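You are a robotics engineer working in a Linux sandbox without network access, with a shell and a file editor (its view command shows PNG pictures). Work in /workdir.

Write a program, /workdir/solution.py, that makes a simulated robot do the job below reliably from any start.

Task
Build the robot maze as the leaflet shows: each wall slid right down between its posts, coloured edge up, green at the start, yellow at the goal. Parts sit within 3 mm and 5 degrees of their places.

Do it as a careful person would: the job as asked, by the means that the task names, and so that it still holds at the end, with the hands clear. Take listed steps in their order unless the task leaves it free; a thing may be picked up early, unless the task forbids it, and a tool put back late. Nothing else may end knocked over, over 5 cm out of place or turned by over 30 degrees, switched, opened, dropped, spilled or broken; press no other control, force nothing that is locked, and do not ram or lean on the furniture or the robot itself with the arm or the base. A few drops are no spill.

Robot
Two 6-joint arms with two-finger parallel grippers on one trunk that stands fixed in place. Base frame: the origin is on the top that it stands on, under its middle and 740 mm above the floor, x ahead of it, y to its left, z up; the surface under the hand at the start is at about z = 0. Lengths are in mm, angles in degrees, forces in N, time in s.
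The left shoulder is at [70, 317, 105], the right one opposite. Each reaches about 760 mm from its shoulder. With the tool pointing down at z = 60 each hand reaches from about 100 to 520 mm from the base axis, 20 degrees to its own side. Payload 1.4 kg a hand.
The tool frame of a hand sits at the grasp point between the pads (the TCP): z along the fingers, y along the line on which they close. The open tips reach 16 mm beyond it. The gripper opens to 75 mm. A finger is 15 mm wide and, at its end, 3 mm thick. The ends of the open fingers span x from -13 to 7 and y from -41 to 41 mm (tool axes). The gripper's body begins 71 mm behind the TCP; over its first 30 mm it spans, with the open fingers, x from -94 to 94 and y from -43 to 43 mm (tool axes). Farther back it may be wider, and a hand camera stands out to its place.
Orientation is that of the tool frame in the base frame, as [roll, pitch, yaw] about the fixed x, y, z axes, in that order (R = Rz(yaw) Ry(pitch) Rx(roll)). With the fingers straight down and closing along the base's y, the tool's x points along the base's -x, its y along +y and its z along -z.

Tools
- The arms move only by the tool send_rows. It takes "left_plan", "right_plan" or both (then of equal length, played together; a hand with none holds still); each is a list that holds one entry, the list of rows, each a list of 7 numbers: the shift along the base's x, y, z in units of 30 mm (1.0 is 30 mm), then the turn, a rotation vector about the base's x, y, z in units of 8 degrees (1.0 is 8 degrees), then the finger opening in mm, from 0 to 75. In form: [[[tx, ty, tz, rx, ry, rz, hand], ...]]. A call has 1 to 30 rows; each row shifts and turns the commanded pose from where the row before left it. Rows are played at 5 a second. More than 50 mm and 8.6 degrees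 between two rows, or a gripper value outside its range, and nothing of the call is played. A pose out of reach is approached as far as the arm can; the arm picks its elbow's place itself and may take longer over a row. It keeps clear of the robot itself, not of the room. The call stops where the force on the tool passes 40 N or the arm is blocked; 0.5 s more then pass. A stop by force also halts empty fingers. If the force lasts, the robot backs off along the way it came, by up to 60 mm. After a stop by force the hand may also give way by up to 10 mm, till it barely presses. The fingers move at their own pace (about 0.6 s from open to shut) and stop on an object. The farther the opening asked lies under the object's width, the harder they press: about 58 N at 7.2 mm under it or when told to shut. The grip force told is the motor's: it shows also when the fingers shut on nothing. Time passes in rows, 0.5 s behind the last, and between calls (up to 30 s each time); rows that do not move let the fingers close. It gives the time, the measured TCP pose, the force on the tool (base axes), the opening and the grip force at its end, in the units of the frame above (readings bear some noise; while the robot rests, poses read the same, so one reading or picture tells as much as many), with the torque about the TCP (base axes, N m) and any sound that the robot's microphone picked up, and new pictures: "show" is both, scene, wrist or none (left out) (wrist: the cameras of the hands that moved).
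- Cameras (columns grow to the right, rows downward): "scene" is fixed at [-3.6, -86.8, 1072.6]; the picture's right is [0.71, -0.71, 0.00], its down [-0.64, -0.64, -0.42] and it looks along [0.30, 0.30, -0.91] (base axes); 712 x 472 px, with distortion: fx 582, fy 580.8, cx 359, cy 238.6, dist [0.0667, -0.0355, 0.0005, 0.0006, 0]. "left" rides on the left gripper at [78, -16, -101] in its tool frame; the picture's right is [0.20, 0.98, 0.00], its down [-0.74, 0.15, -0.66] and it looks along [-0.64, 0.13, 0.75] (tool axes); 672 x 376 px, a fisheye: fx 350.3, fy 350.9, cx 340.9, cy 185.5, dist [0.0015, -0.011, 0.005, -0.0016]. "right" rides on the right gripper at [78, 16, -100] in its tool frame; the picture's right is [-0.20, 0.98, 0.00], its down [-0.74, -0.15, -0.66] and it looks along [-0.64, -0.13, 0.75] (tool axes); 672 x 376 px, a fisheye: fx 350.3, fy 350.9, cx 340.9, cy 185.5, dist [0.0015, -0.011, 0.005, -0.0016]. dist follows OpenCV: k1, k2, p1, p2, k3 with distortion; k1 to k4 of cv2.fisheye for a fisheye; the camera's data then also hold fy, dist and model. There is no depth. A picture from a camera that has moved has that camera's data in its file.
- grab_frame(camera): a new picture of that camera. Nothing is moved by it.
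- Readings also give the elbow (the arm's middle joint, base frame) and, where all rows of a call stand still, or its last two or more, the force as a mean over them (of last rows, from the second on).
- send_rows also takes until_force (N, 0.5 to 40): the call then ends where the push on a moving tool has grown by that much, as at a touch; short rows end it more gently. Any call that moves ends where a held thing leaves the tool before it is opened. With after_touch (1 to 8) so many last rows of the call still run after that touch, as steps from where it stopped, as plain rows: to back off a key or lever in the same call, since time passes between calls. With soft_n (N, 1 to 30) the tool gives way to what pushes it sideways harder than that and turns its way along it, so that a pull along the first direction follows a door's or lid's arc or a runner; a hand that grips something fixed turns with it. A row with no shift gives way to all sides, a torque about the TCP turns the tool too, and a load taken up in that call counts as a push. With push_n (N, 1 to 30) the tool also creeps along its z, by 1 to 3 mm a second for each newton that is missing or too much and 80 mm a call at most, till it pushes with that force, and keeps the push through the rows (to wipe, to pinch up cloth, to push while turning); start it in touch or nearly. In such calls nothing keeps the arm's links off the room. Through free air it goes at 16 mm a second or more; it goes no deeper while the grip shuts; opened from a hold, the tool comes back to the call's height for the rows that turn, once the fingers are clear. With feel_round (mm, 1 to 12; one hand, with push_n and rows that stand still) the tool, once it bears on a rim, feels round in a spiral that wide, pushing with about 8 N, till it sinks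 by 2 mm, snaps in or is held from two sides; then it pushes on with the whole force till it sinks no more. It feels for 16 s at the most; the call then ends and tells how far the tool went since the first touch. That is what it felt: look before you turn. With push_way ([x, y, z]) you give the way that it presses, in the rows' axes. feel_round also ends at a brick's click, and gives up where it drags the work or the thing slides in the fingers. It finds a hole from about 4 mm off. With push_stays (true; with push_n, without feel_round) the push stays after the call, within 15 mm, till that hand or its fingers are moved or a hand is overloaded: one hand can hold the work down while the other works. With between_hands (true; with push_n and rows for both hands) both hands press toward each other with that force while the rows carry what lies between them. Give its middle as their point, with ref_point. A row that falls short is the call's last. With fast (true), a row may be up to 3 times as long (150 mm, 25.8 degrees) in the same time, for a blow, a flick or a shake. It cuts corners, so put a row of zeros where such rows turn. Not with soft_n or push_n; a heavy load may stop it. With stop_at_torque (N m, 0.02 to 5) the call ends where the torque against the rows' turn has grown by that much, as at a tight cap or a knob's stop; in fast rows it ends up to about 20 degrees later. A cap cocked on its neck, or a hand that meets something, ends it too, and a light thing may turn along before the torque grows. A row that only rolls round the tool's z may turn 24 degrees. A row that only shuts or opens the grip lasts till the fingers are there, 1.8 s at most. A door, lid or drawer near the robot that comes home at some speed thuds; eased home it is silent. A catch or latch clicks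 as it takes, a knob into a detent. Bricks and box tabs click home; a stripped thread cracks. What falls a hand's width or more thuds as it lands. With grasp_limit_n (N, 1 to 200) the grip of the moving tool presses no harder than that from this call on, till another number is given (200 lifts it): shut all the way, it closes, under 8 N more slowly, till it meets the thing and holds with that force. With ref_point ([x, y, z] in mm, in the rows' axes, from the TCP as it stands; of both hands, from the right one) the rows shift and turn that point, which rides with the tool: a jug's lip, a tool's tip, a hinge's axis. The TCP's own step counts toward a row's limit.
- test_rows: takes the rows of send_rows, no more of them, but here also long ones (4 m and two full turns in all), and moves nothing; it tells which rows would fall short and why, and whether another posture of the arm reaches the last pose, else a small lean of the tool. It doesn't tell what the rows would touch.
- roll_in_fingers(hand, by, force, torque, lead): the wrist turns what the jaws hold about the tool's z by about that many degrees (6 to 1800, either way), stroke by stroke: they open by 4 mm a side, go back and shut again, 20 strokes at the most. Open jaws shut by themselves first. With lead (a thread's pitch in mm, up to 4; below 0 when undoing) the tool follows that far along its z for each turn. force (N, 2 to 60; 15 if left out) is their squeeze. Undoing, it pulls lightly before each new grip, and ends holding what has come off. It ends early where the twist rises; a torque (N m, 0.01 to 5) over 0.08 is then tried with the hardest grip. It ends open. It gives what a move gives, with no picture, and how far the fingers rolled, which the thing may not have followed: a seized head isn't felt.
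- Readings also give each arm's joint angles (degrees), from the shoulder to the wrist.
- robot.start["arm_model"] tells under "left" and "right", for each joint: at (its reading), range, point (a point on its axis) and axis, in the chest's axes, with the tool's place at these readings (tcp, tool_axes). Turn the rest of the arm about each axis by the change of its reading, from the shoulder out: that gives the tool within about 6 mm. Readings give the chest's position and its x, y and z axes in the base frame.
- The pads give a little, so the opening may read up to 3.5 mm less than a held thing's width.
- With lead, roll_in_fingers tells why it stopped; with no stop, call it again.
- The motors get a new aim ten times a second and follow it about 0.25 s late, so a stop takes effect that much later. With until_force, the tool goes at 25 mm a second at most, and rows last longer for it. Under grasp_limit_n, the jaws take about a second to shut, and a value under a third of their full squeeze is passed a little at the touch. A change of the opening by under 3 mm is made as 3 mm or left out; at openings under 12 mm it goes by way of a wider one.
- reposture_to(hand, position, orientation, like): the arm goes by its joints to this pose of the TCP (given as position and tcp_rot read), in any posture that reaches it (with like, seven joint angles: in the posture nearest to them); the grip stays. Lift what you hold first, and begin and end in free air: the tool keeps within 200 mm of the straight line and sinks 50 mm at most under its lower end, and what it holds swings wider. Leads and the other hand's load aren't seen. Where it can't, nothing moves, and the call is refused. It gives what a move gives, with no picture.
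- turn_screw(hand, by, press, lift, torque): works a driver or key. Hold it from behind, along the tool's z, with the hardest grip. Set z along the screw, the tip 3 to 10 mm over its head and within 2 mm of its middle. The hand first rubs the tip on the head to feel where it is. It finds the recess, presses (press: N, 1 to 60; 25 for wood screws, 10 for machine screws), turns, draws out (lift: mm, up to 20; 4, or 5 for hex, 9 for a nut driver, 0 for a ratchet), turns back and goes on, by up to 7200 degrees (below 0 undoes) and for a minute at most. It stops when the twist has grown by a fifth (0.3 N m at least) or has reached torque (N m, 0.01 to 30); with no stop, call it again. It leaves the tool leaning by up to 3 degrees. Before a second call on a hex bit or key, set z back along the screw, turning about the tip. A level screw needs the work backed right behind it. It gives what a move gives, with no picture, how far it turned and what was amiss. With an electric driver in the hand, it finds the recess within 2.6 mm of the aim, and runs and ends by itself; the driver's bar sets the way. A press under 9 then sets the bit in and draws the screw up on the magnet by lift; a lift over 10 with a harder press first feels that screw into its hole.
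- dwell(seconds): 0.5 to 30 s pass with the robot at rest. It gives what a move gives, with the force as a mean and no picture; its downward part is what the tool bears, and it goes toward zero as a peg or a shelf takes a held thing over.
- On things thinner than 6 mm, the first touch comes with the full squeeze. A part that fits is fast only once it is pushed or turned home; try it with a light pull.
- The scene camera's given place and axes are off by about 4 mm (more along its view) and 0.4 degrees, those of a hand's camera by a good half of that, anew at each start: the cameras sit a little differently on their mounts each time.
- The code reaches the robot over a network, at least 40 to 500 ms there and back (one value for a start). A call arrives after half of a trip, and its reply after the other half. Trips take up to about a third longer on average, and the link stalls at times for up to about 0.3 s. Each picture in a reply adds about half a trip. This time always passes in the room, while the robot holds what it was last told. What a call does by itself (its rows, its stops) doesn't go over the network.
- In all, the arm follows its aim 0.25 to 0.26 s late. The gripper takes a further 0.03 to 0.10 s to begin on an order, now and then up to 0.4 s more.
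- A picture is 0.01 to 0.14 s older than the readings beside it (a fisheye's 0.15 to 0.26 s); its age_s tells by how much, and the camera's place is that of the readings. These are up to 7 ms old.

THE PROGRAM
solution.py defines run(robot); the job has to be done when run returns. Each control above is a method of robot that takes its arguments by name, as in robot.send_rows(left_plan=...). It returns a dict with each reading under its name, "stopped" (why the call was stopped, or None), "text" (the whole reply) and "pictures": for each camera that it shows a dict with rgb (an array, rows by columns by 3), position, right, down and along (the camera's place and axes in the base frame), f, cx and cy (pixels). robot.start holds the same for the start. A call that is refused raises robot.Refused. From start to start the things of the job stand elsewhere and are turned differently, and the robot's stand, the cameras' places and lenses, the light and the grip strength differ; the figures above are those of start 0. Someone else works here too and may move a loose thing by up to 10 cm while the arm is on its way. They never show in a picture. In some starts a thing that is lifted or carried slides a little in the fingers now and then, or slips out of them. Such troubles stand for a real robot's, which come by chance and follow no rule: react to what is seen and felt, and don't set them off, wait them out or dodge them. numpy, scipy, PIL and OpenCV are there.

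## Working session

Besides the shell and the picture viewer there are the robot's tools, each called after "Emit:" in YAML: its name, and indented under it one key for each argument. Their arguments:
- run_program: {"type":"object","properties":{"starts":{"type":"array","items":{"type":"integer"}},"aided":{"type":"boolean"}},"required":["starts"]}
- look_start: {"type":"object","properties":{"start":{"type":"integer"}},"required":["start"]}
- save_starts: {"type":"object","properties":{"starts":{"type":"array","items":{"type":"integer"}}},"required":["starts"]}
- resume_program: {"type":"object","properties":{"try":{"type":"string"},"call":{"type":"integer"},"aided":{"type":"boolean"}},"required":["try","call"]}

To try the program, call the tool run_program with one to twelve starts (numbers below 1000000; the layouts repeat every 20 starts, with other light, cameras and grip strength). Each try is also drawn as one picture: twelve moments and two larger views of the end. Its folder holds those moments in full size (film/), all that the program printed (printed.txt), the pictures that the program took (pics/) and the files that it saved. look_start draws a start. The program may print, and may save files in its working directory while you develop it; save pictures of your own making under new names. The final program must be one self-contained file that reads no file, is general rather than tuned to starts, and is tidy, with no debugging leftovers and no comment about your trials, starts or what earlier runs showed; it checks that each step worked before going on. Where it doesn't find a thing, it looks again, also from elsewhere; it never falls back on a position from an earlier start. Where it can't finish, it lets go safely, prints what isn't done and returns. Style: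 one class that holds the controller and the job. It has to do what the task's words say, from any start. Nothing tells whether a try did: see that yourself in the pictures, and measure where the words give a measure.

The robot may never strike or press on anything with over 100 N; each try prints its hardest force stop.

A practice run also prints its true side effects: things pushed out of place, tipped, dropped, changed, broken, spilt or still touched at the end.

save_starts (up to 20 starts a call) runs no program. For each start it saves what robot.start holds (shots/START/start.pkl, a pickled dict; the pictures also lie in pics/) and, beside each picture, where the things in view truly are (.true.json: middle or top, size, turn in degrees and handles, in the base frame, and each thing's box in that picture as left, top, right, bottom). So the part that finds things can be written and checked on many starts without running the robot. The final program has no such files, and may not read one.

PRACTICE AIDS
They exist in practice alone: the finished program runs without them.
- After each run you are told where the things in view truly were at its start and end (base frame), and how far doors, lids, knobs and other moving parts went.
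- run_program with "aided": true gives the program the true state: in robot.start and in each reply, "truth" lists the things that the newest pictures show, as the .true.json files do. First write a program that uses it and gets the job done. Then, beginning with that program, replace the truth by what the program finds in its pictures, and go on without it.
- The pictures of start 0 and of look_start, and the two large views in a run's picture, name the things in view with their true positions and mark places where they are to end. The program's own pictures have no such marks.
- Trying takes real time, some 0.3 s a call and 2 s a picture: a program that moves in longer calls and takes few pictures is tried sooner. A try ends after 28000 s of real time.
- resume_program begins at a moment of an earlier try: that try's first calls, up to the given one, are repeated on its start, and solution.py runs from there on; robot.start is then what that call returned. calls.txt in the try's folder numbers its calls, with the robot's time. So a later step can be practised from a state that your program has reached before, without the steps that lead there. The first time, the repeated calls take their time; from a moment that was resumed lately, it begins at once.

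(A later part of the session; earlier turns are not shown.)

```bash
cd /workdir; cat devtail.py; echo ------; cat faults2.py; echo ------; cat faults1.py; cat main.py devtail.py faults2.py > solution.py; cat rec.py
```

```text
# ---- development wrapper
import pickle as _pk, time as _tm
np.set_printoptions(suppress=True, linewidth=200)
_big = np.ones(30_000_000, np.uint8); del _big
class _Proxy:
    def __init__(self, robot):
        self._r = robot; self.start = robot.start; self.Refused = robot.Refused
        self._f = open('log.pkl', 'wb'); self._n = 0
        self._save('start', {}, robot.start)
    def _save(self, name, kw, r):
        r = dict(r)
        r['pictures'] = {c: {**p, 'rgb': cv2.imencode('.png', p['rgb'])[1].tobytes()} for c, p in (r.get('pictures') or {}).items()}
        _pk.dump((name, kw, r), self._f); self._f.flush()
    def __getattr__(self, name):
        def call(**kw):
            r = getattr(self._r, name)(**kw)
            if name != 'test_rows':
                self._n += 1
            self._save(name, kw, r)
            if r.get('pictures') or r.get('stopped'):
                print(f'   [call {self._n} {name} t={r.get("time")}]')
            return r
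        return call

_last = []
def _wrap(name, after):
    fn = getattr(MazeBuilder, name)
    def g(self, *a, **k):
        if name != 'align': n = len(_last)
        out = fn(self, *a, **k)
        after(self, out, *a, **k)
        return out
    setattr(MazeBuilder, name, g)
_I = np.eye(4)
def _o(p, q=_I, n=2): return np.round(offset(p, q), n)
def _al(s, fit, *a, **k): _last.append(fit); del _last[:-30]
def _fit(pose): return min(_last, key=lambda f: np.abs(f.pose - pose).sum())
_wrap('align', _al)
def _held(s, out, view):
    if out is None: return print('  held None', [round(f.share, 2) for f in _last[-11:]])
    f = _fit(inv(s.mount) @ out); print('  held', _o(out, DOWN), round(f.share, 2), f.count, getattr(f, 'whole', None))
_wrap('check_held', _held)
def _gauge(s, out, slot):
    m = out[2]; print('  gauge', np.round(np.r_[m.mean(0), out[1], np.degrees((m[0, 2] - m[1, 2]) / 84), np.degrees((m[1, 1] - m[0, 1]) / 84)], 2), s.reply['left_force'])
_wrap('gauge', _gauge)
def _w(w): return None if w is None else f'{NAME[w.colour]} {np.round(w.pose[:3, 3], 1)} yaw {heading(w.pose[:3, 0]):.0f} tilt {np.degrees(np.arccos(np.clip(w.pose[2, 2], -1, 1))):.0f} pitch {np.degrees(np.arcsin(w.pose[2, 0])):.0f}'
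_wrap('refit', lambda s, out, view, wall: print('  refit', _w(wall), round(_last[-1].share, 2), _last[-1].count))
_wrap('search', lambda s, out, colour, views, near=None: print('  search', NAME[colour], [v.camera for v in views], out is not None and _w(wall_at(colour, out))))
_wrap('hunt', lambda s, out, colour, view: print('  HUNT', NAME[colour], view.camera, _w(out)))
_wrap('edge_grip', lambda s, out, wall: print('  edge_grip', _w(wall), None if out is None else round(out[0, 3])))
_wrap('grasp', lambda s, out, wall, on, *a: print('  grasped', s.reply['left_opening'], _o(s.hand(), wall.pose @ on, 1), s.reply['left_force']))
_wrap('topple', lambda s, out, side: print('  TOPPLED', s.reply['left_opening']))
_wrap('set_down', lambda s, out, down: print('  SET DOWN', _o(down, n=0)))
_wrap('locate', lambda s, out, view: None if out and len(s.sightings) > 3 else print('  located', out, round(_last[-1].share, 2), _last[-1].count, _o(view.pose @ inv(s.mount), view.read)))
def _bp(s, out, view, place):
    print('  in place', view.camera, 'None ' + str(round(_last[-1].share, 2)) if out is None else f'{_o(out.pose, place.pose)} {_fit(inv(view.pose) @ out.pose).share:.2f}')
_wrap('between_posts', _bp)
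_wrap('find_board', lambda s, out, view: print('  board', None if out is None else _o(out, n=1), [round(f.share, 2) for f in _last[-2:]]))
def _ul(s, out, view):
    if view.camera == 'scene': print('  walls', [(NAME[w.colour][0], *[round(float(v)) for v in _o(w.pose)[[0, 1, 5]]]) for w in out])
_wrap('update_loose', _ul)
_wrap('approach', lambda s, out, wall: print('  pick', NAME[out.colour], _o(out.pose, n=1), 'moved', round(apart(out, wall), 1), 'room', round(s.room_beside(out))))
_wrap('pick', lambda s, out, wall: print('  grip', s.reply['left_opening'], s.reply['left_gripper_force']))
_build = MazeBuilder.build
def _b(s, index, **k):
    print('wall', index, 't', s.reply.get('time'), k); return _build(s, index, **k)
MazeBuilder.build = _b
_run = run
def run(robot):
    t = _tm.time(); c = _tm.process_time()
    _run(_Proxy(robot))
    print(' '*2600)
    print('real', round(_tm.time() - t), 'cpu', round(_tm.process_time() - c))
------

# ---- fault injection: the fingers open by a little at a random row of the carry
_insert = MazeBuilder.insert
def _faulty_insert(s, place):
    if not hasattr(s, '_rng'):
        s._rng = np.random.default_rng(int(s.robot.start['pictures']['scene']['rgb'].sum() % 99731))
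        s._drops = list(s._rng.choice(10, _NDROPS, replace=False))
    index = next(i for i in range(10) if apart(s.planned(i), place) < 5)
    if index in s._drops:
        s._drops.remove(index)
        inner = s.robot.send_rows
        def once(left_plan, **kw):
            rows = left_plan[0]; r = s._rng.integers(0, max(1, len(rows) - 3))
            for row in rows[r:]: row[6] = 13.0
            del s.robot.send_rows
            print('FAULT drop from row', r, 'of', len(rows))
            return inner(left_plan=[rows], **kw)
        s.robot.send_rows = once
    return _insert(s, place)
MazeBuilder.insert = _faulty_insert
_survey = MazeBuilder.survey
def _sv(s, view):
    print('  TRUTH', [(t['name'][0], t['centre'], t['yaw'], t['tilt']) for t in s.reply.get('truth', []) if 'wall' in t['name'] and (t['tilt'] > 3 or t['centre'][2] not in (23, 28))])
    return _survey(s, view)
MazeBuilder.survey = _sv
_NDROPS = 2
------

# ---- faults put in on purpose, to exercise the recovery code
_S = dict(index=-1, done=set(), boards=0, fails=0)
def _once(key):
    if key in _S['done']: return False
    _S['done'].add(key); print('FAULT', key); return True
_fb = MazeBuilder.find_board
def _find_board(s, view):
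    _S['boards'] += 1
    return _fb(s, view)
MazeBuilder.find_board = _find_board
def _shift(s, colour_index, pose):
    old = list(s.loose)
    s.pick(s.approach(s.choose(s.planned(colour_index))))
    pose = s.facing(pose, inv(s.held.pose))
    s.taken_from = s.as_read(pose @ inv(s.held.pose)) @ s.held.pose
    s.put_back(); s.withdraw(); s.loose = old
_b2 = MazeBuilder.build
def _build2(s, index, **k):
    _S['index'] = index
    rng = np.random.default_rng(int(abs(s.robot.start['left_position'][0]) * 10))
    if index == 1 and _once('wall moved to the table'):
        _shift(s, 1, s.board @ frame(rng.uniform(-90, 80), -335, 4, rz=rng.uniform(-90, 90)))
    if index == 4 and _once('green moved to the mat or board'):
        _shift(s, 4, s.board @ frame(-45, -90, 16, rz=rng.choice([45, -45])))
    if index == 2 and _once('wall moved toward the robot'):
        _shift(s, 2, s.board @ frame(-175, rng.choice([-225, 225]), 4, rz=rng.uniform(-90, 90)))
    if index == 7 and _once('board belief shifted'):
        move = s.board @ frame(25, -30, rz=8) @ inv(s.board)
        s.board = move @ s.board
        for w in s.built.values(): w.pose = move @ w.pose
    return _b2(s, index, **k)
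MazeBuilder.build = _build2
def _drop(s):
    s.play([s.aim] * 2, 14); s.play([s.aim] * 4, 0, 'wrist')
_rise = MazeBuilder.rise
def _rise2(s, by, **o):
    if _S['index'] == 6 and s.held and by == 45 and _once('drop at lift'):
        _rise(s, 28); _drop(s); return _rise(s, 17, **o)
    return _rise(s, by, **o)
MazeBuilder.rise = _rise2
_lu = MazeBuilder.line_up
def _line_up(s, slot):
    if _S['index'] == 5 and _S['fails'] < 0:
        _S['fails'] += 1; print('FAULT line up'); s.settle(s.as_read(lifted(slot, 60) @ inv(s.held.pose))); raise RuntimeError('made-up')
    hand = _lu(s, slot)
    if _S['index'] == 3 and _once('drop over slot'): _drop(s)
    if False:
        s.settle(nudged(s.aim, np.r_[slot[:3, 0] * 3, 0, 0, 0])); _drop(s)
    return hand
MazeBuilder.line_up = _line_up
import sys,re,glob
for d in sorted(glob.glob(f'runs/{int(sys.argv[1]):03d}_*'),key=lambda d:int(d.split('start')[1])):
    if len(sys.argv)>2 and d.split('start')[1] not in sys.argv[2].split(','): continue
    print('==',d); call=0; last=None
    for l in open(d+'/printed.txt').read().split('\n'):
        m=re.match(r'\s*\[call (\d+)',l)
        if m: call=int(m[1])
        if l.startswith(('Wall ','Stopped','Standing','FAULT','Not done','The maze','Traceback','  HUNT','  TOPP','  SET','  SHOVE')) or (l.startswith('  TRUTH') and len(l)>12):
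            if l!=last: print(f' c{call}',l[:150])
            last=l
```

```bash
cd /workdir; tail -n +31 /tmp/bash_jobs.1000/a9cad1270554/stdout | tail -50; echo; grep -v "'ok\| ok$" tmp/hold.txt | cut -c1-170
```

```text
026_start36 202 [148. 315.  20.] [[156.0, 328.0, 4.0]]
026_start36 211 [148. 313.  24.] [[156.0, 328.0, 4.0]]
026_start36 221 [148. 313.  22.] [[156.0, 328.0, 4.0]]
026_start36 246 [148. 311.  24.] [[156.0, 328.0, 4.0]]
026_start36 256 [148. 312.  28.] [[156.0, 328.0, 4.0]]
026_start36 265 [148. 313.  24.] [[156.0, 328.0, 4.0]]
026_start36 280 [148. 314.  25.] [[156.0, 328.0, 4.0]]
243 tmp/hnew.txt
3 018_start11 c130 s ('BAD', [310.0, 118.0, 14.0], 99, array([-2.2, -1.2,  3.9, -0.2, -8.8])) [0.91, 0.93, 0.0, 0.7, 0.9, 0.92]
8 018_start13 c203 l first None MISS [([201.0, 189.0, 30.0], 90)]
9 018_start13 c203 s ('BAD', [201.0, 189.0, 30.0], 90, array([ 2.4,  0.7, -4.6,  0.2, -8.7])) [0.9, 0.8, 0.0, 0.0, 0.93, 0.97]
23 018_start9 c108 s ('BAD', [448.0, 365.0, 11.0], 111, array([ -2.5,  -1.1,   2.2,  -0.1, -20.9])) [0.9, 0.83, 0.0, 0.83, 0.91, 0.84]
28 019_start17 c36 s ('BAD', [451.0, 360.0, 11.0], 109, array([ -2. ,  -0.4,   0.8,   0.4, -18.9])) [0.93, 0.87, 0.62, 0.87, 0.89, 0.84]
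30 019_start17 c157 s ('BAD', [451.0, 360.0, 11.0], 109, array([ -2.3,  -0.9,   0.4,   0.5, -18.9])) [0.91, 0.88, 0.61, 0.61, 0.88, 0.83]
31 019_start17 c188 s ('BAD', [280.0, 159.0, 16.0], 90, array([ -0.9,  -1.4,  -3.6,   0.1, -25. ])) [0.64, 1.0, 0.0, 0.0, 0.92, 0.95]
32 019_start17 c190 s ('BAD', [451.0, 360.0, 11.0], 109, array([ -2.6,  -1.5,   0.8,   0.4, -18.9])) [0.93, 0.9, 0.0, 0.64, 0.91, 0.91]
33 019_start17 c203 s ('BAD', [280.0, 159.0, 16.0], 90, array([  0.7,  -1.3,  -5.4,  -0.1, -21.4])) [0.0, 1.0, 0.0, 0.0, 0.93, 0.93]
34 019_start17 c205 s ('BAD', [451.0, 360.0, 11.0], 109, array([ -4.2,  -2.3,   4.2,  -0. , -18.9])) [0.91, 0.87, 0.0, 0.65, 0.63, 0.76]
36 019_start17 c219 s ('BAD', [451.0, 360.0, 11.0], 109, array([ -2.9,  -1.5,   1.7,   0.2, -18.9])) [0.91, 0.88, 0.0, 0.6, 0.86, 0.84]
39 019_start17 c274 s ('BAD', [451.0, 360.0, 11.0], 109, array([ -1.9,  -0.9,  -0. ,   0.4, -18.9])) [0.93, 0.87, 0.62, 0.86, 0.94, 0.9]
43 019_start19 c15 s ('BAD', [292.0, 481.0, 19.0], 90, array([ 0.1, -2. ,  5.3, -0.4, -0.1])) [0.94, 0.99, 0.0, 0.0, 0.94, 0.98]
47 019_start20 c21 s first ('BAD', [238.0, 506.0, 23.0], 0, array([ 120.3, -284.6,   -9.8,   28.5,  128.1]))
49 019_start20 c29 l first None MISS [([363.0, 224.0, 16.0], 90)]
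50 019_start20 c29 s first ('BAD', [363.0, 224.0, 16.0], 90, array([-85.5, 282.2,   7.3, -73. ,  15.2]))
59 019_start3 c94 s first None MISS [([188.0, 506.0, 23.0], 0)]
61 019_start3 c172 s first None MISS [([188.0, 506.0, 23.0], 0)]
65 019_start5 c47 s ('BAD', [373.0, 506.0, 23.0], 15, array([ -3.5,  -1.3,   1.4,  -0.2, -15. ])) [0.99, 0.98, 0.0, 0.0, 0.99, 1.0]
67 019_start5 c162 s ('BAD', [290.0, 337.0, 28.0], 0, array([-0.9, -2.1,  5.1,  0.5,  0.1])) [0.98, 0.92, 0.0, 0.0, 0.95, 0.93]
74 019_start6 c150 s ('BAD', [238.0, 53.0, 23.0], 0, array([-3.5, -0.6,  4.2,  0. ,  0.2])) [0.98, 1.0, 0.0, 0.64, 0.98, 1.0]
87 022_start1 c95 s first None MISS [([160.0, 506.0, 16.0], 0)]
89 022_start1 c127 s first None MISS [([160.0, 506.0, 16.0], 0)]
96 022_start1 c252 s first None MISS [([160.0, 506.0, 16.0], 0)]
97 022_start1 c254 l first ('BAD', [160.0, 506.0, 16.0], 0, array([ 135.9, -605. ,   10.7,  -67.1,   15.2]))
98 022_start1 c256 s first ('BAD', [160.0, 506.0, 16.0], 0, array([ 133.1, -232.3,   -1.4,   89.5,  137.7]))
125 022_start16 c94 s ('BAD', [155.0, 56.0, 17.0], 1, array([-3.3,  1.3,  4. , -0.5, -0.9])) [1.0, 0.99, 0.64, 0.0, 1.0, 1.0]
140 022_start7 c92 s first ('BAD', [159.0, 505.0, 16.0], 0, array([ 46.2,  37.5,  14.8, -24.8,  73.7]))
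142 022_start7 c126 s first ('BAD', [159.0, 505.0, 16.0], 0, array([ 47. ,  39.8,   4.2, -28.8,  78.8]))
146 022_start7 c193 s first ('FALSE', array([207.4, 545.7,  20.3]))
149 022_start7 c250 s first ('BAD', [159.0, 505.0, 16.0], 0, array([ 69.7,  19.9,   2.7, -49.4, 112.4]))
150 022_start7 c254 l first ('BAD', [159.0, 505.0, 16.0], 0, array([ 137.8, -603.6,   10. ,  -82. ,   14.6]))
151 022_start7 c254 s first ('BAD', [159.0, 505.0, 16.0], 0, array([ 156.8, -305.1,   -2.1,   66.7,  132.4]))

32 019_start17 c190 s ('BAD', [451.0, 360.0, 11.0], 109, array([ -3.1,  -1.8,   1.9,   0.5, -18.9])) [0.91, 0.91, 0.0, 0.61, 0.79, 0.97]
34 019_start17 c205 s ('BAD', [451.0, 360.0, 11.0], 109, array([ -6.8,  -2.9,   8.4,  -3.2, -18.9])) [0.97, 0.81, 0.68, 0.0, 0.89, 0.72]
36 019_start17 c219 s ('BAD', [451.0, 360.0, 11.0], 109, array([-2.7, -1.9,  5.2,  1.4,  3.7])) [0.91, 0.88, 0.0, 0.62, 0.97, 0.98]
97 022_start1 c254 l first None MISS [([160.0, 506.0, 16.0], 0)]
98 022_start1 c256 s first ('BAD', [160.0, 506.0, 16.0], 0, array([ 131.6, -240.4,   -1.8,  -81.8,  141.2]))
100 022_start13 c54 s ('MISS', [([313.0, -37.0, 4.0], 90)]) [0.0, 0.0, 0.86, 0.0, 0.0, 0.0]
114 022_start14 c56 s ('MISS', [([309.0, -50.0, 4.0], 90)]) []
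121 022_start14 c258 s ('BAD', [105.0, 60.0, 4.0], 90, array([-19.2,   1.1,   1.1,   0.1,   0. ])) [0.86, 0.75, 0.0, 0.7, 0.85, 0.75]
122 022_start14 c302 s ('MISS', [([309.0, -50.0, 4.0], 90)]) []
125 022_start16 c94 s ('BAD', [155.0, 56.0, 17.0], 1, array([-3.3,  1.3,  4. , -0.5, -0.9])) [1.0, 0.99, 0.66, 0.0, 1.0, 0.96]
149 022_start7 c250 s first ('BAD', [159.0, 505.0, 16.0], 0, array([ 74.9,  17.9,   0.9, -53.6, 172.5]))
151 022_start7 c254 s first ('BAD', [159.0, 505.0, 16.0], 0, array([ 186.8, -319.8,   -5. ,   74.1,  122.6]))
```

Emit:
run_program:
  starts: [20,21,22,23,24,25,26,27,28,29,30,31]
  aided: true

```text
start 20: the program ran to its end; ended at 905 s after 315 calls; force stops 0; side effects: none; picture: runs/031_start20/film.png
truly, at the start (base frame, mm): red-topped wall middle [238.0, 506.0, 23.0], turned -90.0 degrees; red-topped wall middle [284.0, 54.0, 23.0], turned -90.0 degrees; red-topped wall middle [330.0, 506.0, 23.0], turned -90.0 degrees; red-topped wall middle [376.0, 54.0, 23.0], turned -90.0 degrees; yellow-topped wall middle [284.0, 506.0, 23.0], turned -90.0 degrees; green-topped wall middle [330.0, 54.0, 23.0], turned -90.0 degrees; red-topped wall middle [395.0, 473.0, 23.0], turned 98.0 degrees; red-topped wall middle [422.0, 506.0, 23.0], turned -90.0 degrees; red-topped wall middle [238.0, 54.0, 23.0], turned -90.0 degrees; red-topped wall middle [422.0, 54.0, 23.0], turned -90.0 degrees; red scrap tray middle [315.0, -185.0, 13.0], turned -90.0 degrees; new servo middle [275.0, -470.0, 24.0], turned -82.0 degrees; leaflet middle [587.0, -450.0, 133.0], turned -90.0 degrees; burnt servo middle [405.0, -565.0, 24.0], turned -102.0 degrees; scanner head middle [284.0, -565.0, 19.0], turned -75.0 degrees
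truly, at the end (base frame, mm): red-topped wall middle [240.0, 190.0, 28.0], turned 90.0 degrees; red-topped wall middle [285.0, 325.0, 28.0], turned 0.0 degrees; red-topped wall middle [375.0, 415.0, 28.0], turned -180.0 degrees; red-topped wall middle [375.0, 235.0, 28.0], turned 0.0 degrees; yellow-topped wall middle [420.0, 190.0, 28.0], turned 90.0 degrees; green-topped wall middle [285.0, 415.0, 28.0], turned 1.0 degrees; red-topped wall middle [420.0, 370.0, 28.0], turned 90.0 degrees; red-topped wall middle [420.0, 280.0, 28.0], turned 90.0 degrees; red-topped wall middle [285.0, 145.0, 28.0], turned 0.0 degrees; red-topped wall middle [240.0, 280.0, 28.0], turned -90.0 degrees; red scrap tray middle [315.0, -185.0, 13.0], turned -90.0 degrees; new servo middle [275.0, -470.0, 24.0], turned -82.0 degrees; leaflet middle [587.0, -450.0, 133.0], turned -90.0 degrees; burnt servo middle [405.0, -565.0, 24.0], turned -102.0 degrees; scanner head middle [284.0, -565.0, 19.0], turned -75.0 degrees
                                                                                                                                                                                                                                                                                                                                                                                                                                                                                                                                                                                                                                                                                                                                                                                                                                                                                                                                                                                                                                                                                                                                                                                                                                                                                                                                                                                                                                     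                                                                                                                                                                                                                                                                                                                                                                                                                                                                                                                                                                                                                                                                                                                                                                                                                                                                                                                                                                                                                                                                                                                                             
real 864 cpu 143

start 21: the program ran to its end; ended at 602 s after 237 calls; force stops 0; side effects: none; picture: runs/031_start21/film.png
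truly, at the start (base frame, mm): red-topped wall middle [238.0, 506.0, 23.0], turned -90.0 degrees; red-topped wall middle [284.0, 54.0, 23.0], turned -90.0 degrees; red-topped wall middle [330.0, 506.0, 23.0], turned -90.0 degrees; red-topped wall middle [376.0, 54.0, 23.0], turned -90.0 degrees; yellow-topped wall middle [284.0, 506.0, 23.0], turned -90.0 degrees; green-topped wall middle [330.0, 54.0, 23.0], turned -90.0 degrees; red-topped wall middle [376.0, 506.0, 23.0], turned -90.0 degrees; red-topped wall middle [422.0, 506.0, 23.0], turned -90.0 degrees; red-topped wall middle [238.0, 54.0, 23.0], turned -90.0 degrees; red-topped wall middle [422.0, 54.0, 23.0], turned -90.0 degrees; red scrap tray middle [315.0, -185.0, 13.0], turned -90.0 degrees; new servo middle [275.0, -470.0, 24.0], turned -82.0 degrees; leaflet middle [587.0, -450.0, 133.0], turned -90.0 degrees; burnt servo middle [405.0, -565.0, 24.0], turned -102.0 degrees; scanner head middle [284.0, -565.0, 19.0], turned -75.0 degrees
truly, at the end (base frame, mm): red-topped wall middle [240.0, 280.0, 28.0], turned 90.0 degrees; red-topped wall middle [285.0, 145.0, 28.0], turned 0.0 degrees; red-topped wall middle [285.0, 325.0, 28.0], turned -180.0 degrees; red-topped wall middle [375.0, 235.0, 28.0], turned 0.0 degrees; yellow-topped wall middle [420.0, 190.0, 28.0], turned -90.0 degrees; green-topped wall middle [285.0, 415.0, 28.0], turned 1.0 degrees; red-topped wall middle [375.0, 415.0, 28.0], turned -180.0 degrees; red-topped wall middle [420.0, 370.0, 28.0], turned -89.0 degrees; red-topped wall middle [240.0, 190.0, 28.0], turned -90.0 degrees; red-topped wall middle [420.0, 280.0, 28.0], turned -90.0 degrees; red scrap tray middle [315.0, -185.0, 13.0], turned -90.0 degrees; new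 servo middle [275.0, -470.0, 24.0], turned -82.0 degrees; leaflet middle [587.0, -450.0, 133.0], turned -90.0 degrees; burnt servo middle [405.0, -565.0, 24.0], turned -102.0 degrees; scanner head middle [284.0, -565.0, 19.0], turned -75.0 degrees
                                                                                                                                                                                                                                                                                                                                                                                                                                                                                                                                                                                                                                                                                                                                                                                                                                                                                                                                                                                                                                                                                                                                                                                                                                                                                                                                                                                                                                                                                                                                                                                                                                                                                                                                                                                                                                                                                                                                                                                                                                                                                                                                                                                                                                       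                                                                                                                                                                                                                                                                                                                                            
real 649 cpu 46

start 22: the program ran to its end; ended at 519 s after 190 calls; force stops 0; side effects: none; picture: runs/031_start22/film.png
truly, at the start (base frame, mm): red-topped wall middle [238.0, 506.0, 23.0], turned -90.0 degrees; red-topped wall middle [284.0, 54.0, 23.0], turned -90.0 degrees; red-topped wall middle [330.0, 506.0, 23.0], turned -90.0 degrees; red-topped wall middle [376.0, 54.0, 23.0], turned -90.0 degrees; yellow-topped wall middle [284.0, 506.0, 23.0], turned -90.0 degrees; green-topped wall middle [330.0, 54.0, 23.0], turned -90.0 degrees; red-topped wall middle [376.0, 506.0, 23.0], turned -90.0 degrees; red-topped wall middle [422.0, 506.0, 23.0], turned -90.0 degrees; red-topped wall middle [238.0, 54.0, 23.0], turned -90.0 degrees; red-topped wall middle [422.0, 54.0, 23.0], turned -90.0 degrees; red scrap tray middle [315.0, -185.0, 13.0], turned -90.0 degrees; new servo middle [275.0, -470.0, 24.0], turned -82.0 degrees; leaflet middle [587.0, -450.0, 133.0], turned -90.0 degrees; burnt servo middle [405.0, -565.0, 24.0], turned -102.0 degrees; scanner head middle [284.0, -565.0, 19.0], turned -75.0 degrees
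truly, at the end (base frame, mm): red-topped wall middle [285.0, 325.0, 28.0], turned -180.0 degrees; red-topped wall middle [285.0, 145.0, 28.0], turned 0.0 degrees; red-topped wall middle [375.0, 415.0, 28.0], turned -180.0 degrees; red-topped wall middle [375.0, 235.0, 28.0], turned 0.0 degrees; yellow-topped wall middle [420.0, 190.0, 28.0], turned 90.0 degrees; green-topped wall middle [285.0, 415.0, 28.0], turned 1.0 degrees; red-topped wall middle [420.0, 370.0, 28.0], turned -90.0 degrees; red-topped wall middle [420.0, 280.0, 28.0], turned 90.0 degrees; red-topped wall middle [240.0, 280.0, 28.0], turned -90.0 degrees; red-topped wall middle [240.0, 190.0, 28.0], turned -90.0 degrees; red scrap tray middle [315.0, -185.0, 13.0], turned -90.0 degrees; new servo middle [275.0, -470.0, 24.0], turned -82.0 degrees; leaflet middle [587.0, -450.0, 133.0], turned -90.0 degrees; burnt servo middle [405.0, -565.0, 24.0], turned -102.0 degrees; scanner head middle [284.0, -565.0, 19.0], turned -75.0 degrees
                                                                                                                                                                                                                                                                                                                                                                                                                                                                                                                                                                                                                                                                                                                                                                                                                                                                                                                                                                                                                                                                                                                                                                                                                                                                                                                                                                                                                                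                                                                                                                                                                                                                                                                                                                                                                                                                                                                                                                                                                                                                                                                                                                                                                                                                                                                                                                                                                                                                                                                                                                                                   
real 535 cpu 40

start 23: the program ran to its end; ended at 523 s after 179 calls; force stops 0; side effects: none; picture: runs/031_start23/film.png
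truly, at the start (base frame, mm): red-topped wall middle [188.0, 506.0, 23.0], turned -90.0 degrees; red-topped wall middle [234.0, 54.0, 23.0], turned -90.0 degrees; red-topped wall middle [280.0, 506.0, 23.0], turned -90.0 degrees; red-topped wall middle [326.0, 54.0, 23.0], turned -90.0 degrees; yellow-topped wall middle [234.0, 506.0, 23.0], turned -90.0 degrees; green-topped wall middle [280.0, 54.0, 23.0], turned -90.0 degrees; red-topped wall middle [326.0, 506.0, 23.0], turned -90.0 degrees; red-topped wall middle [372.0, 506.0, 23.0], turned -90.0 degrees; red-topped wall middle [188.0, 54.0, 23.0], turned -90.0 degrees; red-topped wall middle [372.0, 54.0, 23.0], turned -90.0 degrees; leaflet middle [537.0, -450.0, 133.0], turned -90.0 degrees; red scrap tray middle [265.0, -185.0, 13.0], turned -90.0 degrees; new servo middle [225.0, -470.0, 24.0], turned -82.0 degrees; burnt servo middle [355.0, -565.0, 24.0], turned -102.0 degrees; scanner head middle [234.0, -565.0, 19.0], turned -75.0 degrees
truly, at the end (base frame, mm): red-topped wall middle [235.0, 325.0, 28.0], turned -180.0 degrees; red-topped wall middle [235.0, 145.0, 28.0], turned 0.0 degrees; red-topped wall middle [325.0, 415.0, 28.0], turned -179.0 degrees; red-topped wall middle [325.0, 235.0, 28.0], turned 0.0 degrees; yellow-topped wall middle [370.0, 190.0, 28.0], turned 90.0 degrees; green-topped wall middle [235.0, 415.0, 28.0], turned 0.0 degrees; red-topped wall middle [370.0, 370.0, 28.0], turned -90.0 degrees; red-topped wall middle [370.0, 280.0, 28.0], turned 90.0 degrees; red-topped wall middle [190.0, 280.0, 28.0], turned -90.0 degrees; red-topped wall middle [401.0, 190.0, 12.0], turned -77.0 degrees; leaflet middle [537.0, -450.0, 133.0], turned -90.0 degrees; red scrap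 tray middle [265.0, -185.0, 13.0], turned -90.0 degrees; new servo middle [225.0, -470.0, 24.0], turned -82.0 degrees; burnt servo middle [355.0, -565.0, 24.0], turned -102.0 degrees; scanner head middle [234.0, -565.0, 19.0], turned -75.0 degrees
                                                                                                                                                                                                                                                                                                                                                                                                                                                                                                                                                                                                                                                                                                                                                                                                                                                                                                                                                                                                                                                                                                                                                                                                                                                                                                                                                                                                                                                                                                                                                                                                                                                                                                                                                                                                                                                                                                                                                                                                                                                                                                                                                                                                                                       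                                                                                                                                                                                                                                                                                                                                            
real 527 cpu 43

start 24: the program ran to its end; ended at 673 s after 256 calls; force stops 0; side effects: none; picture: runs/031_start24/film.png
truly, at the start (base frame, mm): red-topped wall middle [238.0, 506.0, 23.0], turned -90.0 degrees; red-topped wall middle [284.0, 54.0, 23.0], turned -90.0 degrees; red-topped wall middle [330.0, 506.0, 23.0], turned -90.0 degrees; red-topped wall middle [376.0, 54.0, 23.0], turned -90.0 degrees; yellow-topped wall middle [284.0, 506.0, 23.0], turned -90.0 degrees; green-topped wall middle [330.0, 54.0, 23.0], turned -90.0 degrees; red-topped wall middle [376.0, 506.0, 23.0], turned -90.0 degrees; red-topped wall middle [422.0, 506.0, 23.0], turned -90.0 degrees; red-topped wall middle [238.0, 54.0, 23.0], turned -90.0 degrees; red-topped wall middle [422.0, 54.0, 23.0], turned -90.0 degrees; red scrap tray middle [315.0, -185.0, 13.0], turned -90.0 degrees; new servo middle [275.0, -470.0, 24.0], turned -82.0 degrees; leaflet middle [587.0, -450.0, 133.0], turned -90.0 degrees; burnt servo middle [405.0, -565.0, 24.0], turned -102.0 degrees; scanner head middle [284.0, -565.0, 19.0], turned -75.0 degrees
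truly, at the end (base frame, mm): red-topped wall middle [240.0, 280.0, 28.0], turned 90.0 degrees; red-topped wall middle [285.0, 145.0, 28.0], turned 0.0 degrees; red-topped wall middle [285.0, 325.0, 28.0], turned -180.0 degrees; red-topped wall middle [375.0, 235.0, 28.0], turned 0.0 degrees; yellow-topped wall middle [420.0, 190.0, 28.0], turned 90.0 degrees; green-topped wall middle [285.0, 415.0, 28.0], turned 1.0 degrees; red-topped wall middle [375.0, 415.0, 28.0], turned -180.0 degrees; red-topped wall middle [420.0, 370.0, 28.0], turned -90.0 degrees; red-topped wall middle [240.0, 190.0, 28.0], turned -90.0 degrees; red-topped wall middle [420.0, 280.0, 28.0], turned -90.0 degrees; red scrap tray middle [315.0, -185.0, 13.0], turned -90.0 degrees; new servo middle [275.0, -470.0, 24.0], turned -82.0 degrees; leaflet middle [587.0, -450.0, 133.0], turned -90.0 degrees; burnt servo middle [405.0, -565.0, 24.0], turned -102.0 degrees; scanner head middle [284.0, -565.0, 19.0], turned -75.0 degrees
                                                                                                                                                                                                                                                                                                                                                                                                                                                                                                                                                                                                                                                                                                                                                                                                                                                                                                                                                                                                                                                                                                                                                                                                                                                                                                                                                                                                                                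                                                                                                                                                                                                                                                                                                                                                                                                                                                                                                                                                                                                                                                                                                                                                                                                                                                                                                                                                                                                                                                                                                                                                   
real 672 cpu 60

start 25: the program ran to its end; ended at 697 s after 241 calls; force stops 0; side effects: none; picture: runs/031_start25/film.png
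truly, at the start (base frame, mm): red-topped wall middle [238.0, 506.0, 23.0], turned -90.0 degrees; red-topped wall middle [284.0, 54.0, 23.0], turned -90.0 degrees; red-topped wall middle [330.0, 506.0, 23.0], turned -90.0 degrees; red-topped wall middle [376.0, 54.0, 23.0], turned -90.0 degrees; yellow-topped wall middle [284.0, 506.0, 23.0], turned -90.0 degrees; green-topped wall middle [330.0, 54.0, 23.0], turned -90.0 degrees; red-topped wall middle [376.0, 506.0, 23.0], turned -90.0 degrees; red-topped wall middle [422.0, 506.0, 23.0], turned -90.0 degrees; red-topped wall middle [238.0, 54.0, 23.0], turned -90.0 degrees; red-topped wall middle [422.0, 54.0, 23.0], turned -90.0 degrees; red scrap tray middle [315.0, -185.0, 13.0], turned -90.0 degrees; new servo middle [275.0, -470.0, 24.0], turned -82.0 degrees; leaflet middle [587.0, -450.0, 133.0], turned -90.0 degrees; burnt servo middle [405.0, -565.0, 24.0], turned -102.0 degrees; scanner head middle [284.0, -565.0, 19.0], turned -75.0 degrees
truly, at the end (base frame, mm): red-topped wall middle [285.0, 325.0, 28.0], turned -180.0 degrees; red-topped wall middle [285.0, 145.0, 28.0], turned 0.0 degrees; red-topped wall middle [375.0, 415.0, 28.0], turned -180.0 degrees; red-topped wall middle [375.0, 235.0, 28.0], turned 0.0 degrees; yellow-topped wall middle [420.0, 190.0, 28.0], turned 90.0 degrees; green-topped wall middle [285.0, 415.0, 28.0], turned 0.0 degrees; red-topped wall middle [420.0, 370.0, 28.0], turned -90.0 degrees; red-topped wall middle [420.0, 280.0, 28.0], turned 91.0 degrees; red-topped wall middle [240.0, 280.0, 28.0], turned -89.0 degrees; red-topped wall middle [240.0, 190.0, 28.0], turned -90.0 degrees; red scrap tray middle [315.0, -185.0, 13.0], turned -90.0 degrees; new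 servo middle [275.0, -470.0, 24.0], turned -82.0 degrees; leaflet middle [587.0, -450.0, 133.0], turned -90.0 degrees; burnt servo middle [405.0, -565.0, 24.0], turned -102.0 degrees; scanner head middle [284.0, -565.0, 19.0], turned -75.0 degrees
                                                                                                                                                                                                                                                                                                                                                                                                                                                                                                                                                                                                                                                                                                                                                                                                                                                                                                                                                                                                                                                                                                                                                                                                                                                                                                                                                                                                                                                                                                                                                                                                                                                                                                                                                                                                                                                                                                                                                                                                                                                                                                                                                                                                                                       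                                                                                                                                                                                                                                                                                                                                            
real 647 cpu 44

start 26: the program ran to its end; ended at 554 s after 202 calls; force stops 1, the hardest at 48 N; side effects: none; picture: runs/031_start26/film.png
truly, at the start (base frame, mm): red-topped wall middle [238.0, 506.0, 23.0], turned -90.0 degrees; red-topped wall middle [284.0, 54.0, 23.0], turned -90.0 degrees; red-topped wall middle [330.0, 506.0, 23.0], turned -90.0 degrees; red-topped wall middle [376.0, 54.0, 23.0], turned -90.0 degrees; yellow-topped wall middle [284.0, 506.0, 23.0], turned -90.0 degrees; green-topped wall middle [330.0, 54.0, 23.0], turned -90.0 degrees; red-topped wall middle [376.0, 506.0, 23.0], turned -90.0 degrees; red-topped wall middle [422.0, 506.0, 23.0], turned -90.0 degrees; red-topped wall middle [238.0, 54.0, 23.0], turned -90.0 degrees; red-topped wall middle [422.0, 54.0, 23.0], turned -90.0 degrees; red scrap tray middle [315.0, -185.0, 13.0], turned -90.0 degrees; new servo middle [275.0, -470.0, 24.0], turned -82.0 degrees; leaflet middle [587.0, -450.0, 133.0], turned -90.0 degrees; burnt servo middle [405.0, -565.0, 24.0], turned -102.0 degrees; scanner head middle [284.0, -565.0, 19.0], turned -75.0 degrees
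truly, at the end (base frame, mm): red-topped wall middle [285.0, 325.0, 28.0], turned -180.0 degrees; red-topped wall middle [285.0, 145.0, 28.0], turned 0.0 degrees; red-topped wall middle [375.0, 415.0, 28.0], turned -180.0 degrees; red-topped wall middle [375.0, 235.0, 28.0], turned 0.0 degrees; yellow-topped wall middle [420.0, 190.0, 28.0], turned 90.0 degrees; green-topped wall middle [285.0, 415.0, 28.0], turned 0.0 degrees; red-topped wall middle [420.0, 370.0, 28.0], turned -90.0 degrees; red-topped wall middle [420.0, 280.0, 28.0], turned 91.0 degrees; red-topped wall middle [205.0, 278.0, 6.0], turned -88.0 degrees; red-topped wall middle [240.0, 280.0, 28.0], turned -90.0 degrees; red scrap tray middle [315.0, -185.0, 13.0], turned -90.0 degrees; new servo middle [275.0, -470.0, 24.0], turned -82.0 degrees; leaflet middle [587.0, -450.0, 133.0], turned -90.0 degrees; burnt servo middle [405.0, -565.0, 24.0], turned -102.0 degrees; scanner head middle [284.0, -565.0, 19.0], turned -75.0 degrees
                                                                                                                                                                                                                                                                                                                                                                                                                                                                                                                                                                                                                                                                                                                                                                                                                                                                                                                                                                                                                                                                                                                                                                                                                                                                                                                                                                                                                                 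                                                                                                                                                                                                                                                                                                                                                                                                                                                                                                                                                                                                                                                                                                                                                                                                                                                                                                                                                                                                                                                                                                                                                  
real 568 cpu 55

start 27: the program ran to its end; ended at 641 s after 242 calls; force stops 0; side effects: none; picture: runs/031_start27/film.png
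truly, at the start (base frame, mm): red-topped wall middle [238.0, 506.0, 23.0], turned -90.0 degrees; red-topped wall middle [284.0, 54.0, 23.0], turned -90.0 degrees; red-topped wall middle [330.0, 506.0, 23.0], turned -90.0 degrees; red-topped wall middle [376.0, 54.0, 23.0], turned -90.0 degrees; yellow-topped wall middle [284.0, 506.0, 23.0], turned -90.0 degrees; green-topped wall middle [330.0, 54.0, 23.0], turned -90.0 degrees; red-topped wall middle [376.0, 506.0, 23.0], turned -90.0 degrees; red-topped wall middle [422.0, 506.0, 23.0], turned -90.0 degrees; red-topped wall middle [238.0, 54.0, 23.0], turned -90.0 degrees; red-topped wall middle [422.0, 54.0, 23.0], turned -90.0 degrees; red scrap tray middle [315.0, -185.0, 13.0], turned -90.0 degrees; new servo middle [275.0, -470.0, 24.0], turned -82.0 degrees; leaflet middle [587.0, -450.0, 133.0], turned -90.0 degrees; burnt servo middle [405.0, -565.0, 24.0], turned -102.0 degrees; scanner head middle [284.0, -565.0, 19.0], turned -75.0 degrees
truly, at the end (base frame, mm): red-topped wall middle [285.0, 325.0, 28.0], turned -180.0 degrees; red-topped wall middle [285.0, 145.0, 28.0], turned 0.0 degrees; red-topped wall middle [375.0, 415.0, 28.0], turned -180.0 degrees; red-topped wall middle [375.0, 235.0, 28.0], turned 0.0 degrees; yellow-topped wall middle [420.0, 190.0, 28.0], turned 90.0 degrees; green-topped wall middle [285.0, 415.0, 28.0], turned 0.0 degrees; red-topped wall middle [420.0, 370.0, 28.0], turned -90.0 degrees; red-topped wall middle [420.0, 280.0, 28.0], turned 90.0 degrees; red-topped wall middle [240.0, 280.0, 28.0], turned -90.0 degrees; red-topped wall middle [240.0, 190.0, 28.0], turned -90.0 degrees; red scrap tray middle [315.0, -185.0, 13.0], turned -90.0 degrees; new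 servo middle [275.0, -470.0, 24.0], turned -82.0 degrees; leaflet middle [587.0, -450.0, 133.0], turned -90.0 degrees; burnt servo middle [405.0, -565.0, 24.0], turned -102.0 degrees; scanner head middle [284.0, -565.0, 19.0], turned -75.0 degrees
                                                                                                                                                                                                                                                                                                                                                                                                                                                                                                                                                                                                                                                                                                                                                                                                                                                                                                                                                                                                                                                                                                                                                                                                                                                                                                                                                                                                                                                                                                                                                                                                                                                                                                                                                                                                                                                                                                                                                                                                                                                                                                                                                                                                                                       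                                                                                                                                                                                                                                                                                                                                            
real 656 cpu 61

start 28: the program ran to its end; ended at 486 s after 198 calls; force stops 0; side effects: none; picture: runs/031_start28/film.png
truly, at the start (base frame, mm): red-topped wall middle [238.0, 506.0, 23.0], turned -90.0 degrees; red-topped wall middle [284.0, 54.0, 23.0], turned -90.0 degrees; red-topped wall middle [330.0, 506.0, 23.0], turned -90.0 degrees; red-topped wall middle [376.0, 54.0, 23.0], turned -90.0 degrees; yellow-topped wall middle [284.0, 506.0, 23.0], turned -90.0 degrees; green-topped wall middle [330.0, 54.0, 23.0], turned -90.0 degrees; red-topped wall middle [376.0, 506.0, 23.0], turned -90.0 degrees; red-topped wall middle [422.0, 506.0, 23.0], turned -90.0 degrees; red-topped wall middle [238.0, 54.0, 23.0], turned -90.0 degrees; red-topped wall middle [422.0, 54.0, 23.0], turned -90.0 degrees; red scrap tray middle [315.0, -185.0, 13.0], turned -90.0 degrees; new servo middle [275.0, -470.0, 24.0], turned -82.0 degrees; leaflet middle [587.0, -450.0, 133.0], turned -90.0 degrees; burnt servo middle [405.0, -565.0, 24.0], turned -102.0 degrees; scanner head middle [284.0, -565.0, 19.0], turned -75.0 degrees
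truly, at the end (base frame, mm): red-topped wall middle [240.0, 280.0, 28.0], turned 90.0 degrees; red-topped wall middle [285.0, 145.0, 28.0], turned 0.0 degrees; red-topped wall middle [285.0, 325.0, 28.0], turned -180.0 degrees; red-topped wall middle [375.0, 235.0, 28.0], turned 0.0 degrees; yellow-topped wall middle [420.0, 190.0, 28.0], turned 90.0 degrees; green-topped wall middle [285.0, 415.0, 28.0], turned 0.0 degrees; red-topped wall middle [375.0, 415.0, 28.0], turned -180.0 degrees; red-topped wall middle [420.0, 370.0, 28.0], turned -89.0 degrees; red-topped wall middle [240.0, 190.0, 28.0], turned -90.0 degrees; red-topped wall middle [420.0, 280.0, 28.0], turned -89.0 degrees; red scrap tray middle [315.0, -185.0, 13.0], turned -90.0 degrees; new servo middle [275.0, -470.0, 24.0], turned -82.0 degrees; leaflet middle [587.0, -450.0, 133.0], turned -90.0 degrees; burnt servo middle [405.0, -565.0, 24.0], turned -102.0 degrees; scanner head middle [284.0, -565.0, 19.0], turned -75.0 degrees
                                                                                                                                                                                                                                                                                                                                                                                                                                                                                                                                                                                                                                                                                                                                                                                                                                                                                                                                                                                                                                                                                                                                                                                                                                                                                                                                                                                                                                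                                                                                                                                                                                                                                                                                                                                                                                                                                                                                                                                                                                                                                                                                                                                                                                                                                                                                                                                                                                                                                                                                                                                                   
real 538 cpu 42

start 29: the program ran to its end; ended at 811 s after 268 calls; force stops 0; side effects: none; picture: runs/031_start29/film.png
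truly, at the start (base frame, mm): red-topped wall middle [238.0, 506.0, 23.0], turned -90.0 degrees; red-topped wall middle [284.0, 54.0, 23.0], turned -90.0 degrees; red-topped wall middle [330.0, 506.0, 23.0], turned -90.0 degrees; red-topped wall middle [376.0, 54.0, 23.0], turned -90.0 degrees; yellow-topped wall middle [284.0, 506.0, 23.0], turned -90.0 degrees; green-topped wall middle [330.0, 54.0, 23.0], turned -90.0 degrees; red-topped wall middle [376.0, 506.0, 23.0], turned -90.0 degrees; red-topped wall middle [422.0, 506.0, 23.0], turned -90.0 degrees; red-topped wall middle [238.0, 54.0, 23.0], turned -90.0 degrees; red-topped wall middle [422.0, 54.0, 23.0], turned -90.0 degrees; red scrap tray middle [315.0, -185.0, 13.0], turned -90.0 degrees; new servo middle [275.0, -470.0, 24.0], turned -82.0 degrees; leaflet middle [587.0, -450.0, 133.0], turned -90.0 degrees; burnt servo middle [405.0, -565.0, 24.0], turned -102.0 degrees; scanner head middle [284.0, -565.0, 19.0], turned -75.0 degrees
truly, at the end (base frame, mm): red-topped wall middle [285.0, 325.0, 28.0], turned 180.0 degrees; red-topped wall middle [285.0, 145.0, 28.0], turned 0.0 degrees; red-topped wall middle [307.0, 458.0, 13.0], turned 180.0 degrees; red-topped wall middle [375.0, 235.0, 28.0], turned 0.0 degrees; yellow-topped wall middle [420.0, 190.0, 28.0], turned 90.0 degrees; green-topped wall middle [284.0, 415.0, 28.0], turned 0.0 degrees; red-topped wall middle [375.0, 415.0, 28.0], turned -180.0 degrees; red-topped wall middle [420.0, 370.0, 28.0], turned -90.0 degrees; red-topped wall middle [240.0, 280.0, 28.0], turned -90.0 degrees; red-topped wall middle [420.0, 280.0, 28.0], turned -90.0 degrees; red scrap tray middle [315.0, -185.0, 13.0], turned -90.0 degrees; new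 servo middle [275.0, -470.0, 24.0], turned -82.0 degrees; leaflet middle [587.0, -450.0, 133.0], turned -90.0 degrees; burnt servo middle [405.0, -565.0, 24.0], turned -102.0 degrees; scanner head middle [284.0, -565.0, 19.0], turned -75.0 degrees
                                                                                                                                                                                                                                                                                                                                                                                                                                                                                                                                                                                                                                                                                                                                                                                                                                                                                                                                                                                                                                                                                                                                                                                                                                                                                                                                                                                                                                                                                                                                                                                                                                                                                                                                                                                                                                                                                                                                                                                                                                                                                                                                                                                                                                       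                                                                                                                                                                                                                                                                                                                                           
real 740 cpu 111

start 30: the program ran to its end; ended at 518 s after 204 calls; force stops 0; side effects: none; picture: runs/031_start30/film.png
truly, at the start (base frame, mm): red-topped wall middle [238.0, 506.0, 23.0], turned -90.0 degrees; red-topped wall middle [284.0, 54.0, 23.0], turned -90.0 degrees; red-topped wall middle [330.0, 506.0, 23.0], turned -90.0 degrees; red-topped wall middle [376.0, 54.0, 23.0], turned -90.0 degrees; yellow-topped wall middle [284.0, 506.0, 23.0], turned -90.0 degrees; green-topped wall middle [330.0, 54.0, 23.0], turned -90.0 degrees; red-topped wall middle [376.0, 506.0, 23.0], turned -90.0 degrees; red-topped wall middle [422.0, 506.0, 23.0], turned -90.0 degrees; red-topped wall middle [238.0, 54.0, 23.0], turned -90.0 degrees; red-topped wall middle [422.0, 54.0, 23.0], turned -90.0 degrees; red scrap tray middle [315.0, -185.0, 13.0], turned -90.0 degrees; new servo middle [275.0, -470.0, 24.0], turned -82.0 degrees; leaflet middle [587.0, -450.0, 133.0], turned -90.0 degrees; burnt servo middle [405.0, -565.0, 24.0], turned -102.0 degrees; scanner head middle [284.0, -565.0, 19.0], turned -75.0 degrees
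truly, at the end (base frame, mm): red-topped wall middle [285.0, 325.0, 28.0], turned -180.0 degrees; red-topped wall middle [285.0, 145.0, 28.0], turned 0.0 degrees; red-topped wall middle [375.0, 415.0, 28.0], turned -180.0 degrees; red-topped wall middle [375.0, 235.0, 28.0], turned 0.0 degrees; yellow-topped wall middle [420.0, 190.0, 28.0], turned 90.0 degrees; green-topped wall middle [285.0, 415.0, 28.0], turned 0.0 degrees; red-topped wall middle [420.0, 370.0, 28.0], turned -89.0 degrees; red-topped wall middle [420.0, 280.0, 28.0], turned 90.0 degrees; red-topped wall middle [240.0, 280.0, 28.0], turned -90.0 degrees; red-topped wall middle [240.0, 190.0, 28.0], turned -90.0 degrees; red scrap tray middle [315.0, -185.0, 13.0], turned -90.0 degrees; new servo middle [275.0, -470.0, 24.0], turned -82.0 degrees; leaflet middle [587.0, -450.0, 133.0], turned -90.0 degrees; burnt servo middle [405.0, -565.0, 24.0], turned -102.0 degrees; scanner head middle [284.0, -565.0, 19.0], turned -75.0 degrees
                                                                                                                                                                                                                                                                                                                                                                                                                                                                                                                                                                                                                                                                                                                                                                                                                                                                                                                                                                                                                                                                                                                                                                                                                                                                                                                                                                                                                                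                                                                                                                                                                                                                                                                                                                                                                                                                                                                                                                                                                                                                                                                                                                                                                                                                                                                                                                                                                                                                                                                                                                                                   
real 533 cpu 39

start 31: the program ran to its end; ended at 674 s after 258 calls; force stops 0; side effects: none; picture: runs/031_start31/film.png
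truly, at the start (base frame, mm): red-topped wall middle [238.0, 506.0, 23.0], turned -90.0 degrees; red-topped wall middle [284.0, 54.0, 23.0], turned -90.0 degrees; red-topped wall middle [330.0, 506.0, 23.0], turned -90.0 degrees; red-topped wall middle [376.0, 54.0, 23.0], turned -90.0 degrees; yellow-topped wall middle [284.0, 506.0, 23.0], turned -90.0 degrees; green-topped wall middle [330.0, 54.0, 23.0], turned -90.0 degrees; red-topped wall middle [376.0, 506.0, 23.0], turned -90.0 degrees; red-topped wall middle [422.0, 506.0, 23.0], turned -90.0 degrees; red-topped wall middle [238.0, 54.0, 23.0], turned -90.0 degrees; red-topped wall middle [422.0, 54.0, 23.0], turned -90.0 degrees; red scrap tray middle [315.0, -185.0, 13.0], turned -90.0 degrees; new servo middle [275.0, -470.0, 24.0], turned -82.0 degrees; leaflet middle [587.0, -450.0, 133.0], turned -90.0 degrees; burnt servo middle [405.0, -565.0, 24.0], turned -102.0 degrees; scanner head middle [284.0, -565.0, 19.0], turned -75.0 degrees
truly, at the end (base frame, mm): red-topped wall middle [285.0, 325.0, 28.0], turned -180.0 degrees; red-topped wall middle [285.0, 145.0, 28.0], turned 0.0 degrees; red-topped wall middle [375.0, 415.0, 28.0], turned -180.0 degrees; red-topped wall middle [375.0, 235.0, 28.0], turned 0.0 degrees; yellow-topped wall middle [420.0, 190.0, 28.0], turned 90.0 degrees; green-topped wall middle [285.0, 415.0, 28.0], turned 0.0 degrees; red-topped wall middle [420.0, 370.0, 28.0], turned -90.0 degrees; red-topped wall middle [420.0, 280.0, 28.0], turned 90.0 degrees; red-topped wall middle [240.0, 280.0, 28.0], turned 90.0 degrees; red-topped wall middle [240.0, 190.0, 28.0], turned -90.0 degrees; red scrap tray middle [315.0, -185.0, 13.0], turned -90.0 degrees; new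 servo middle [275.0, -470.0, 24.0], turned -82.0 degrees; leaflet middle [587.0, -450.0, 133.0], turned -90.0 degrees; burnt servo middle [405.0, -565.0, 24.0], turned -102.0 degrees; scanner head middle [284.0, -565.0, 19.0], turned -75.0 degrees
                                                                                                                                                                                                                                                                                                                                                                                                                                                                                                                                                                                                                                                                                                                                                                                                                                                                                                                                                                                                                                                                                                                                                                                                                                                                                                                                                                                                                                                                                                                                                                                                                                                                                                                                                                                                                                                                                                                                                                                                                                                                                                                                                                                                                                       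                                                                                                                                                                                                                                                                                                                                            
real 637 cpu 62
```

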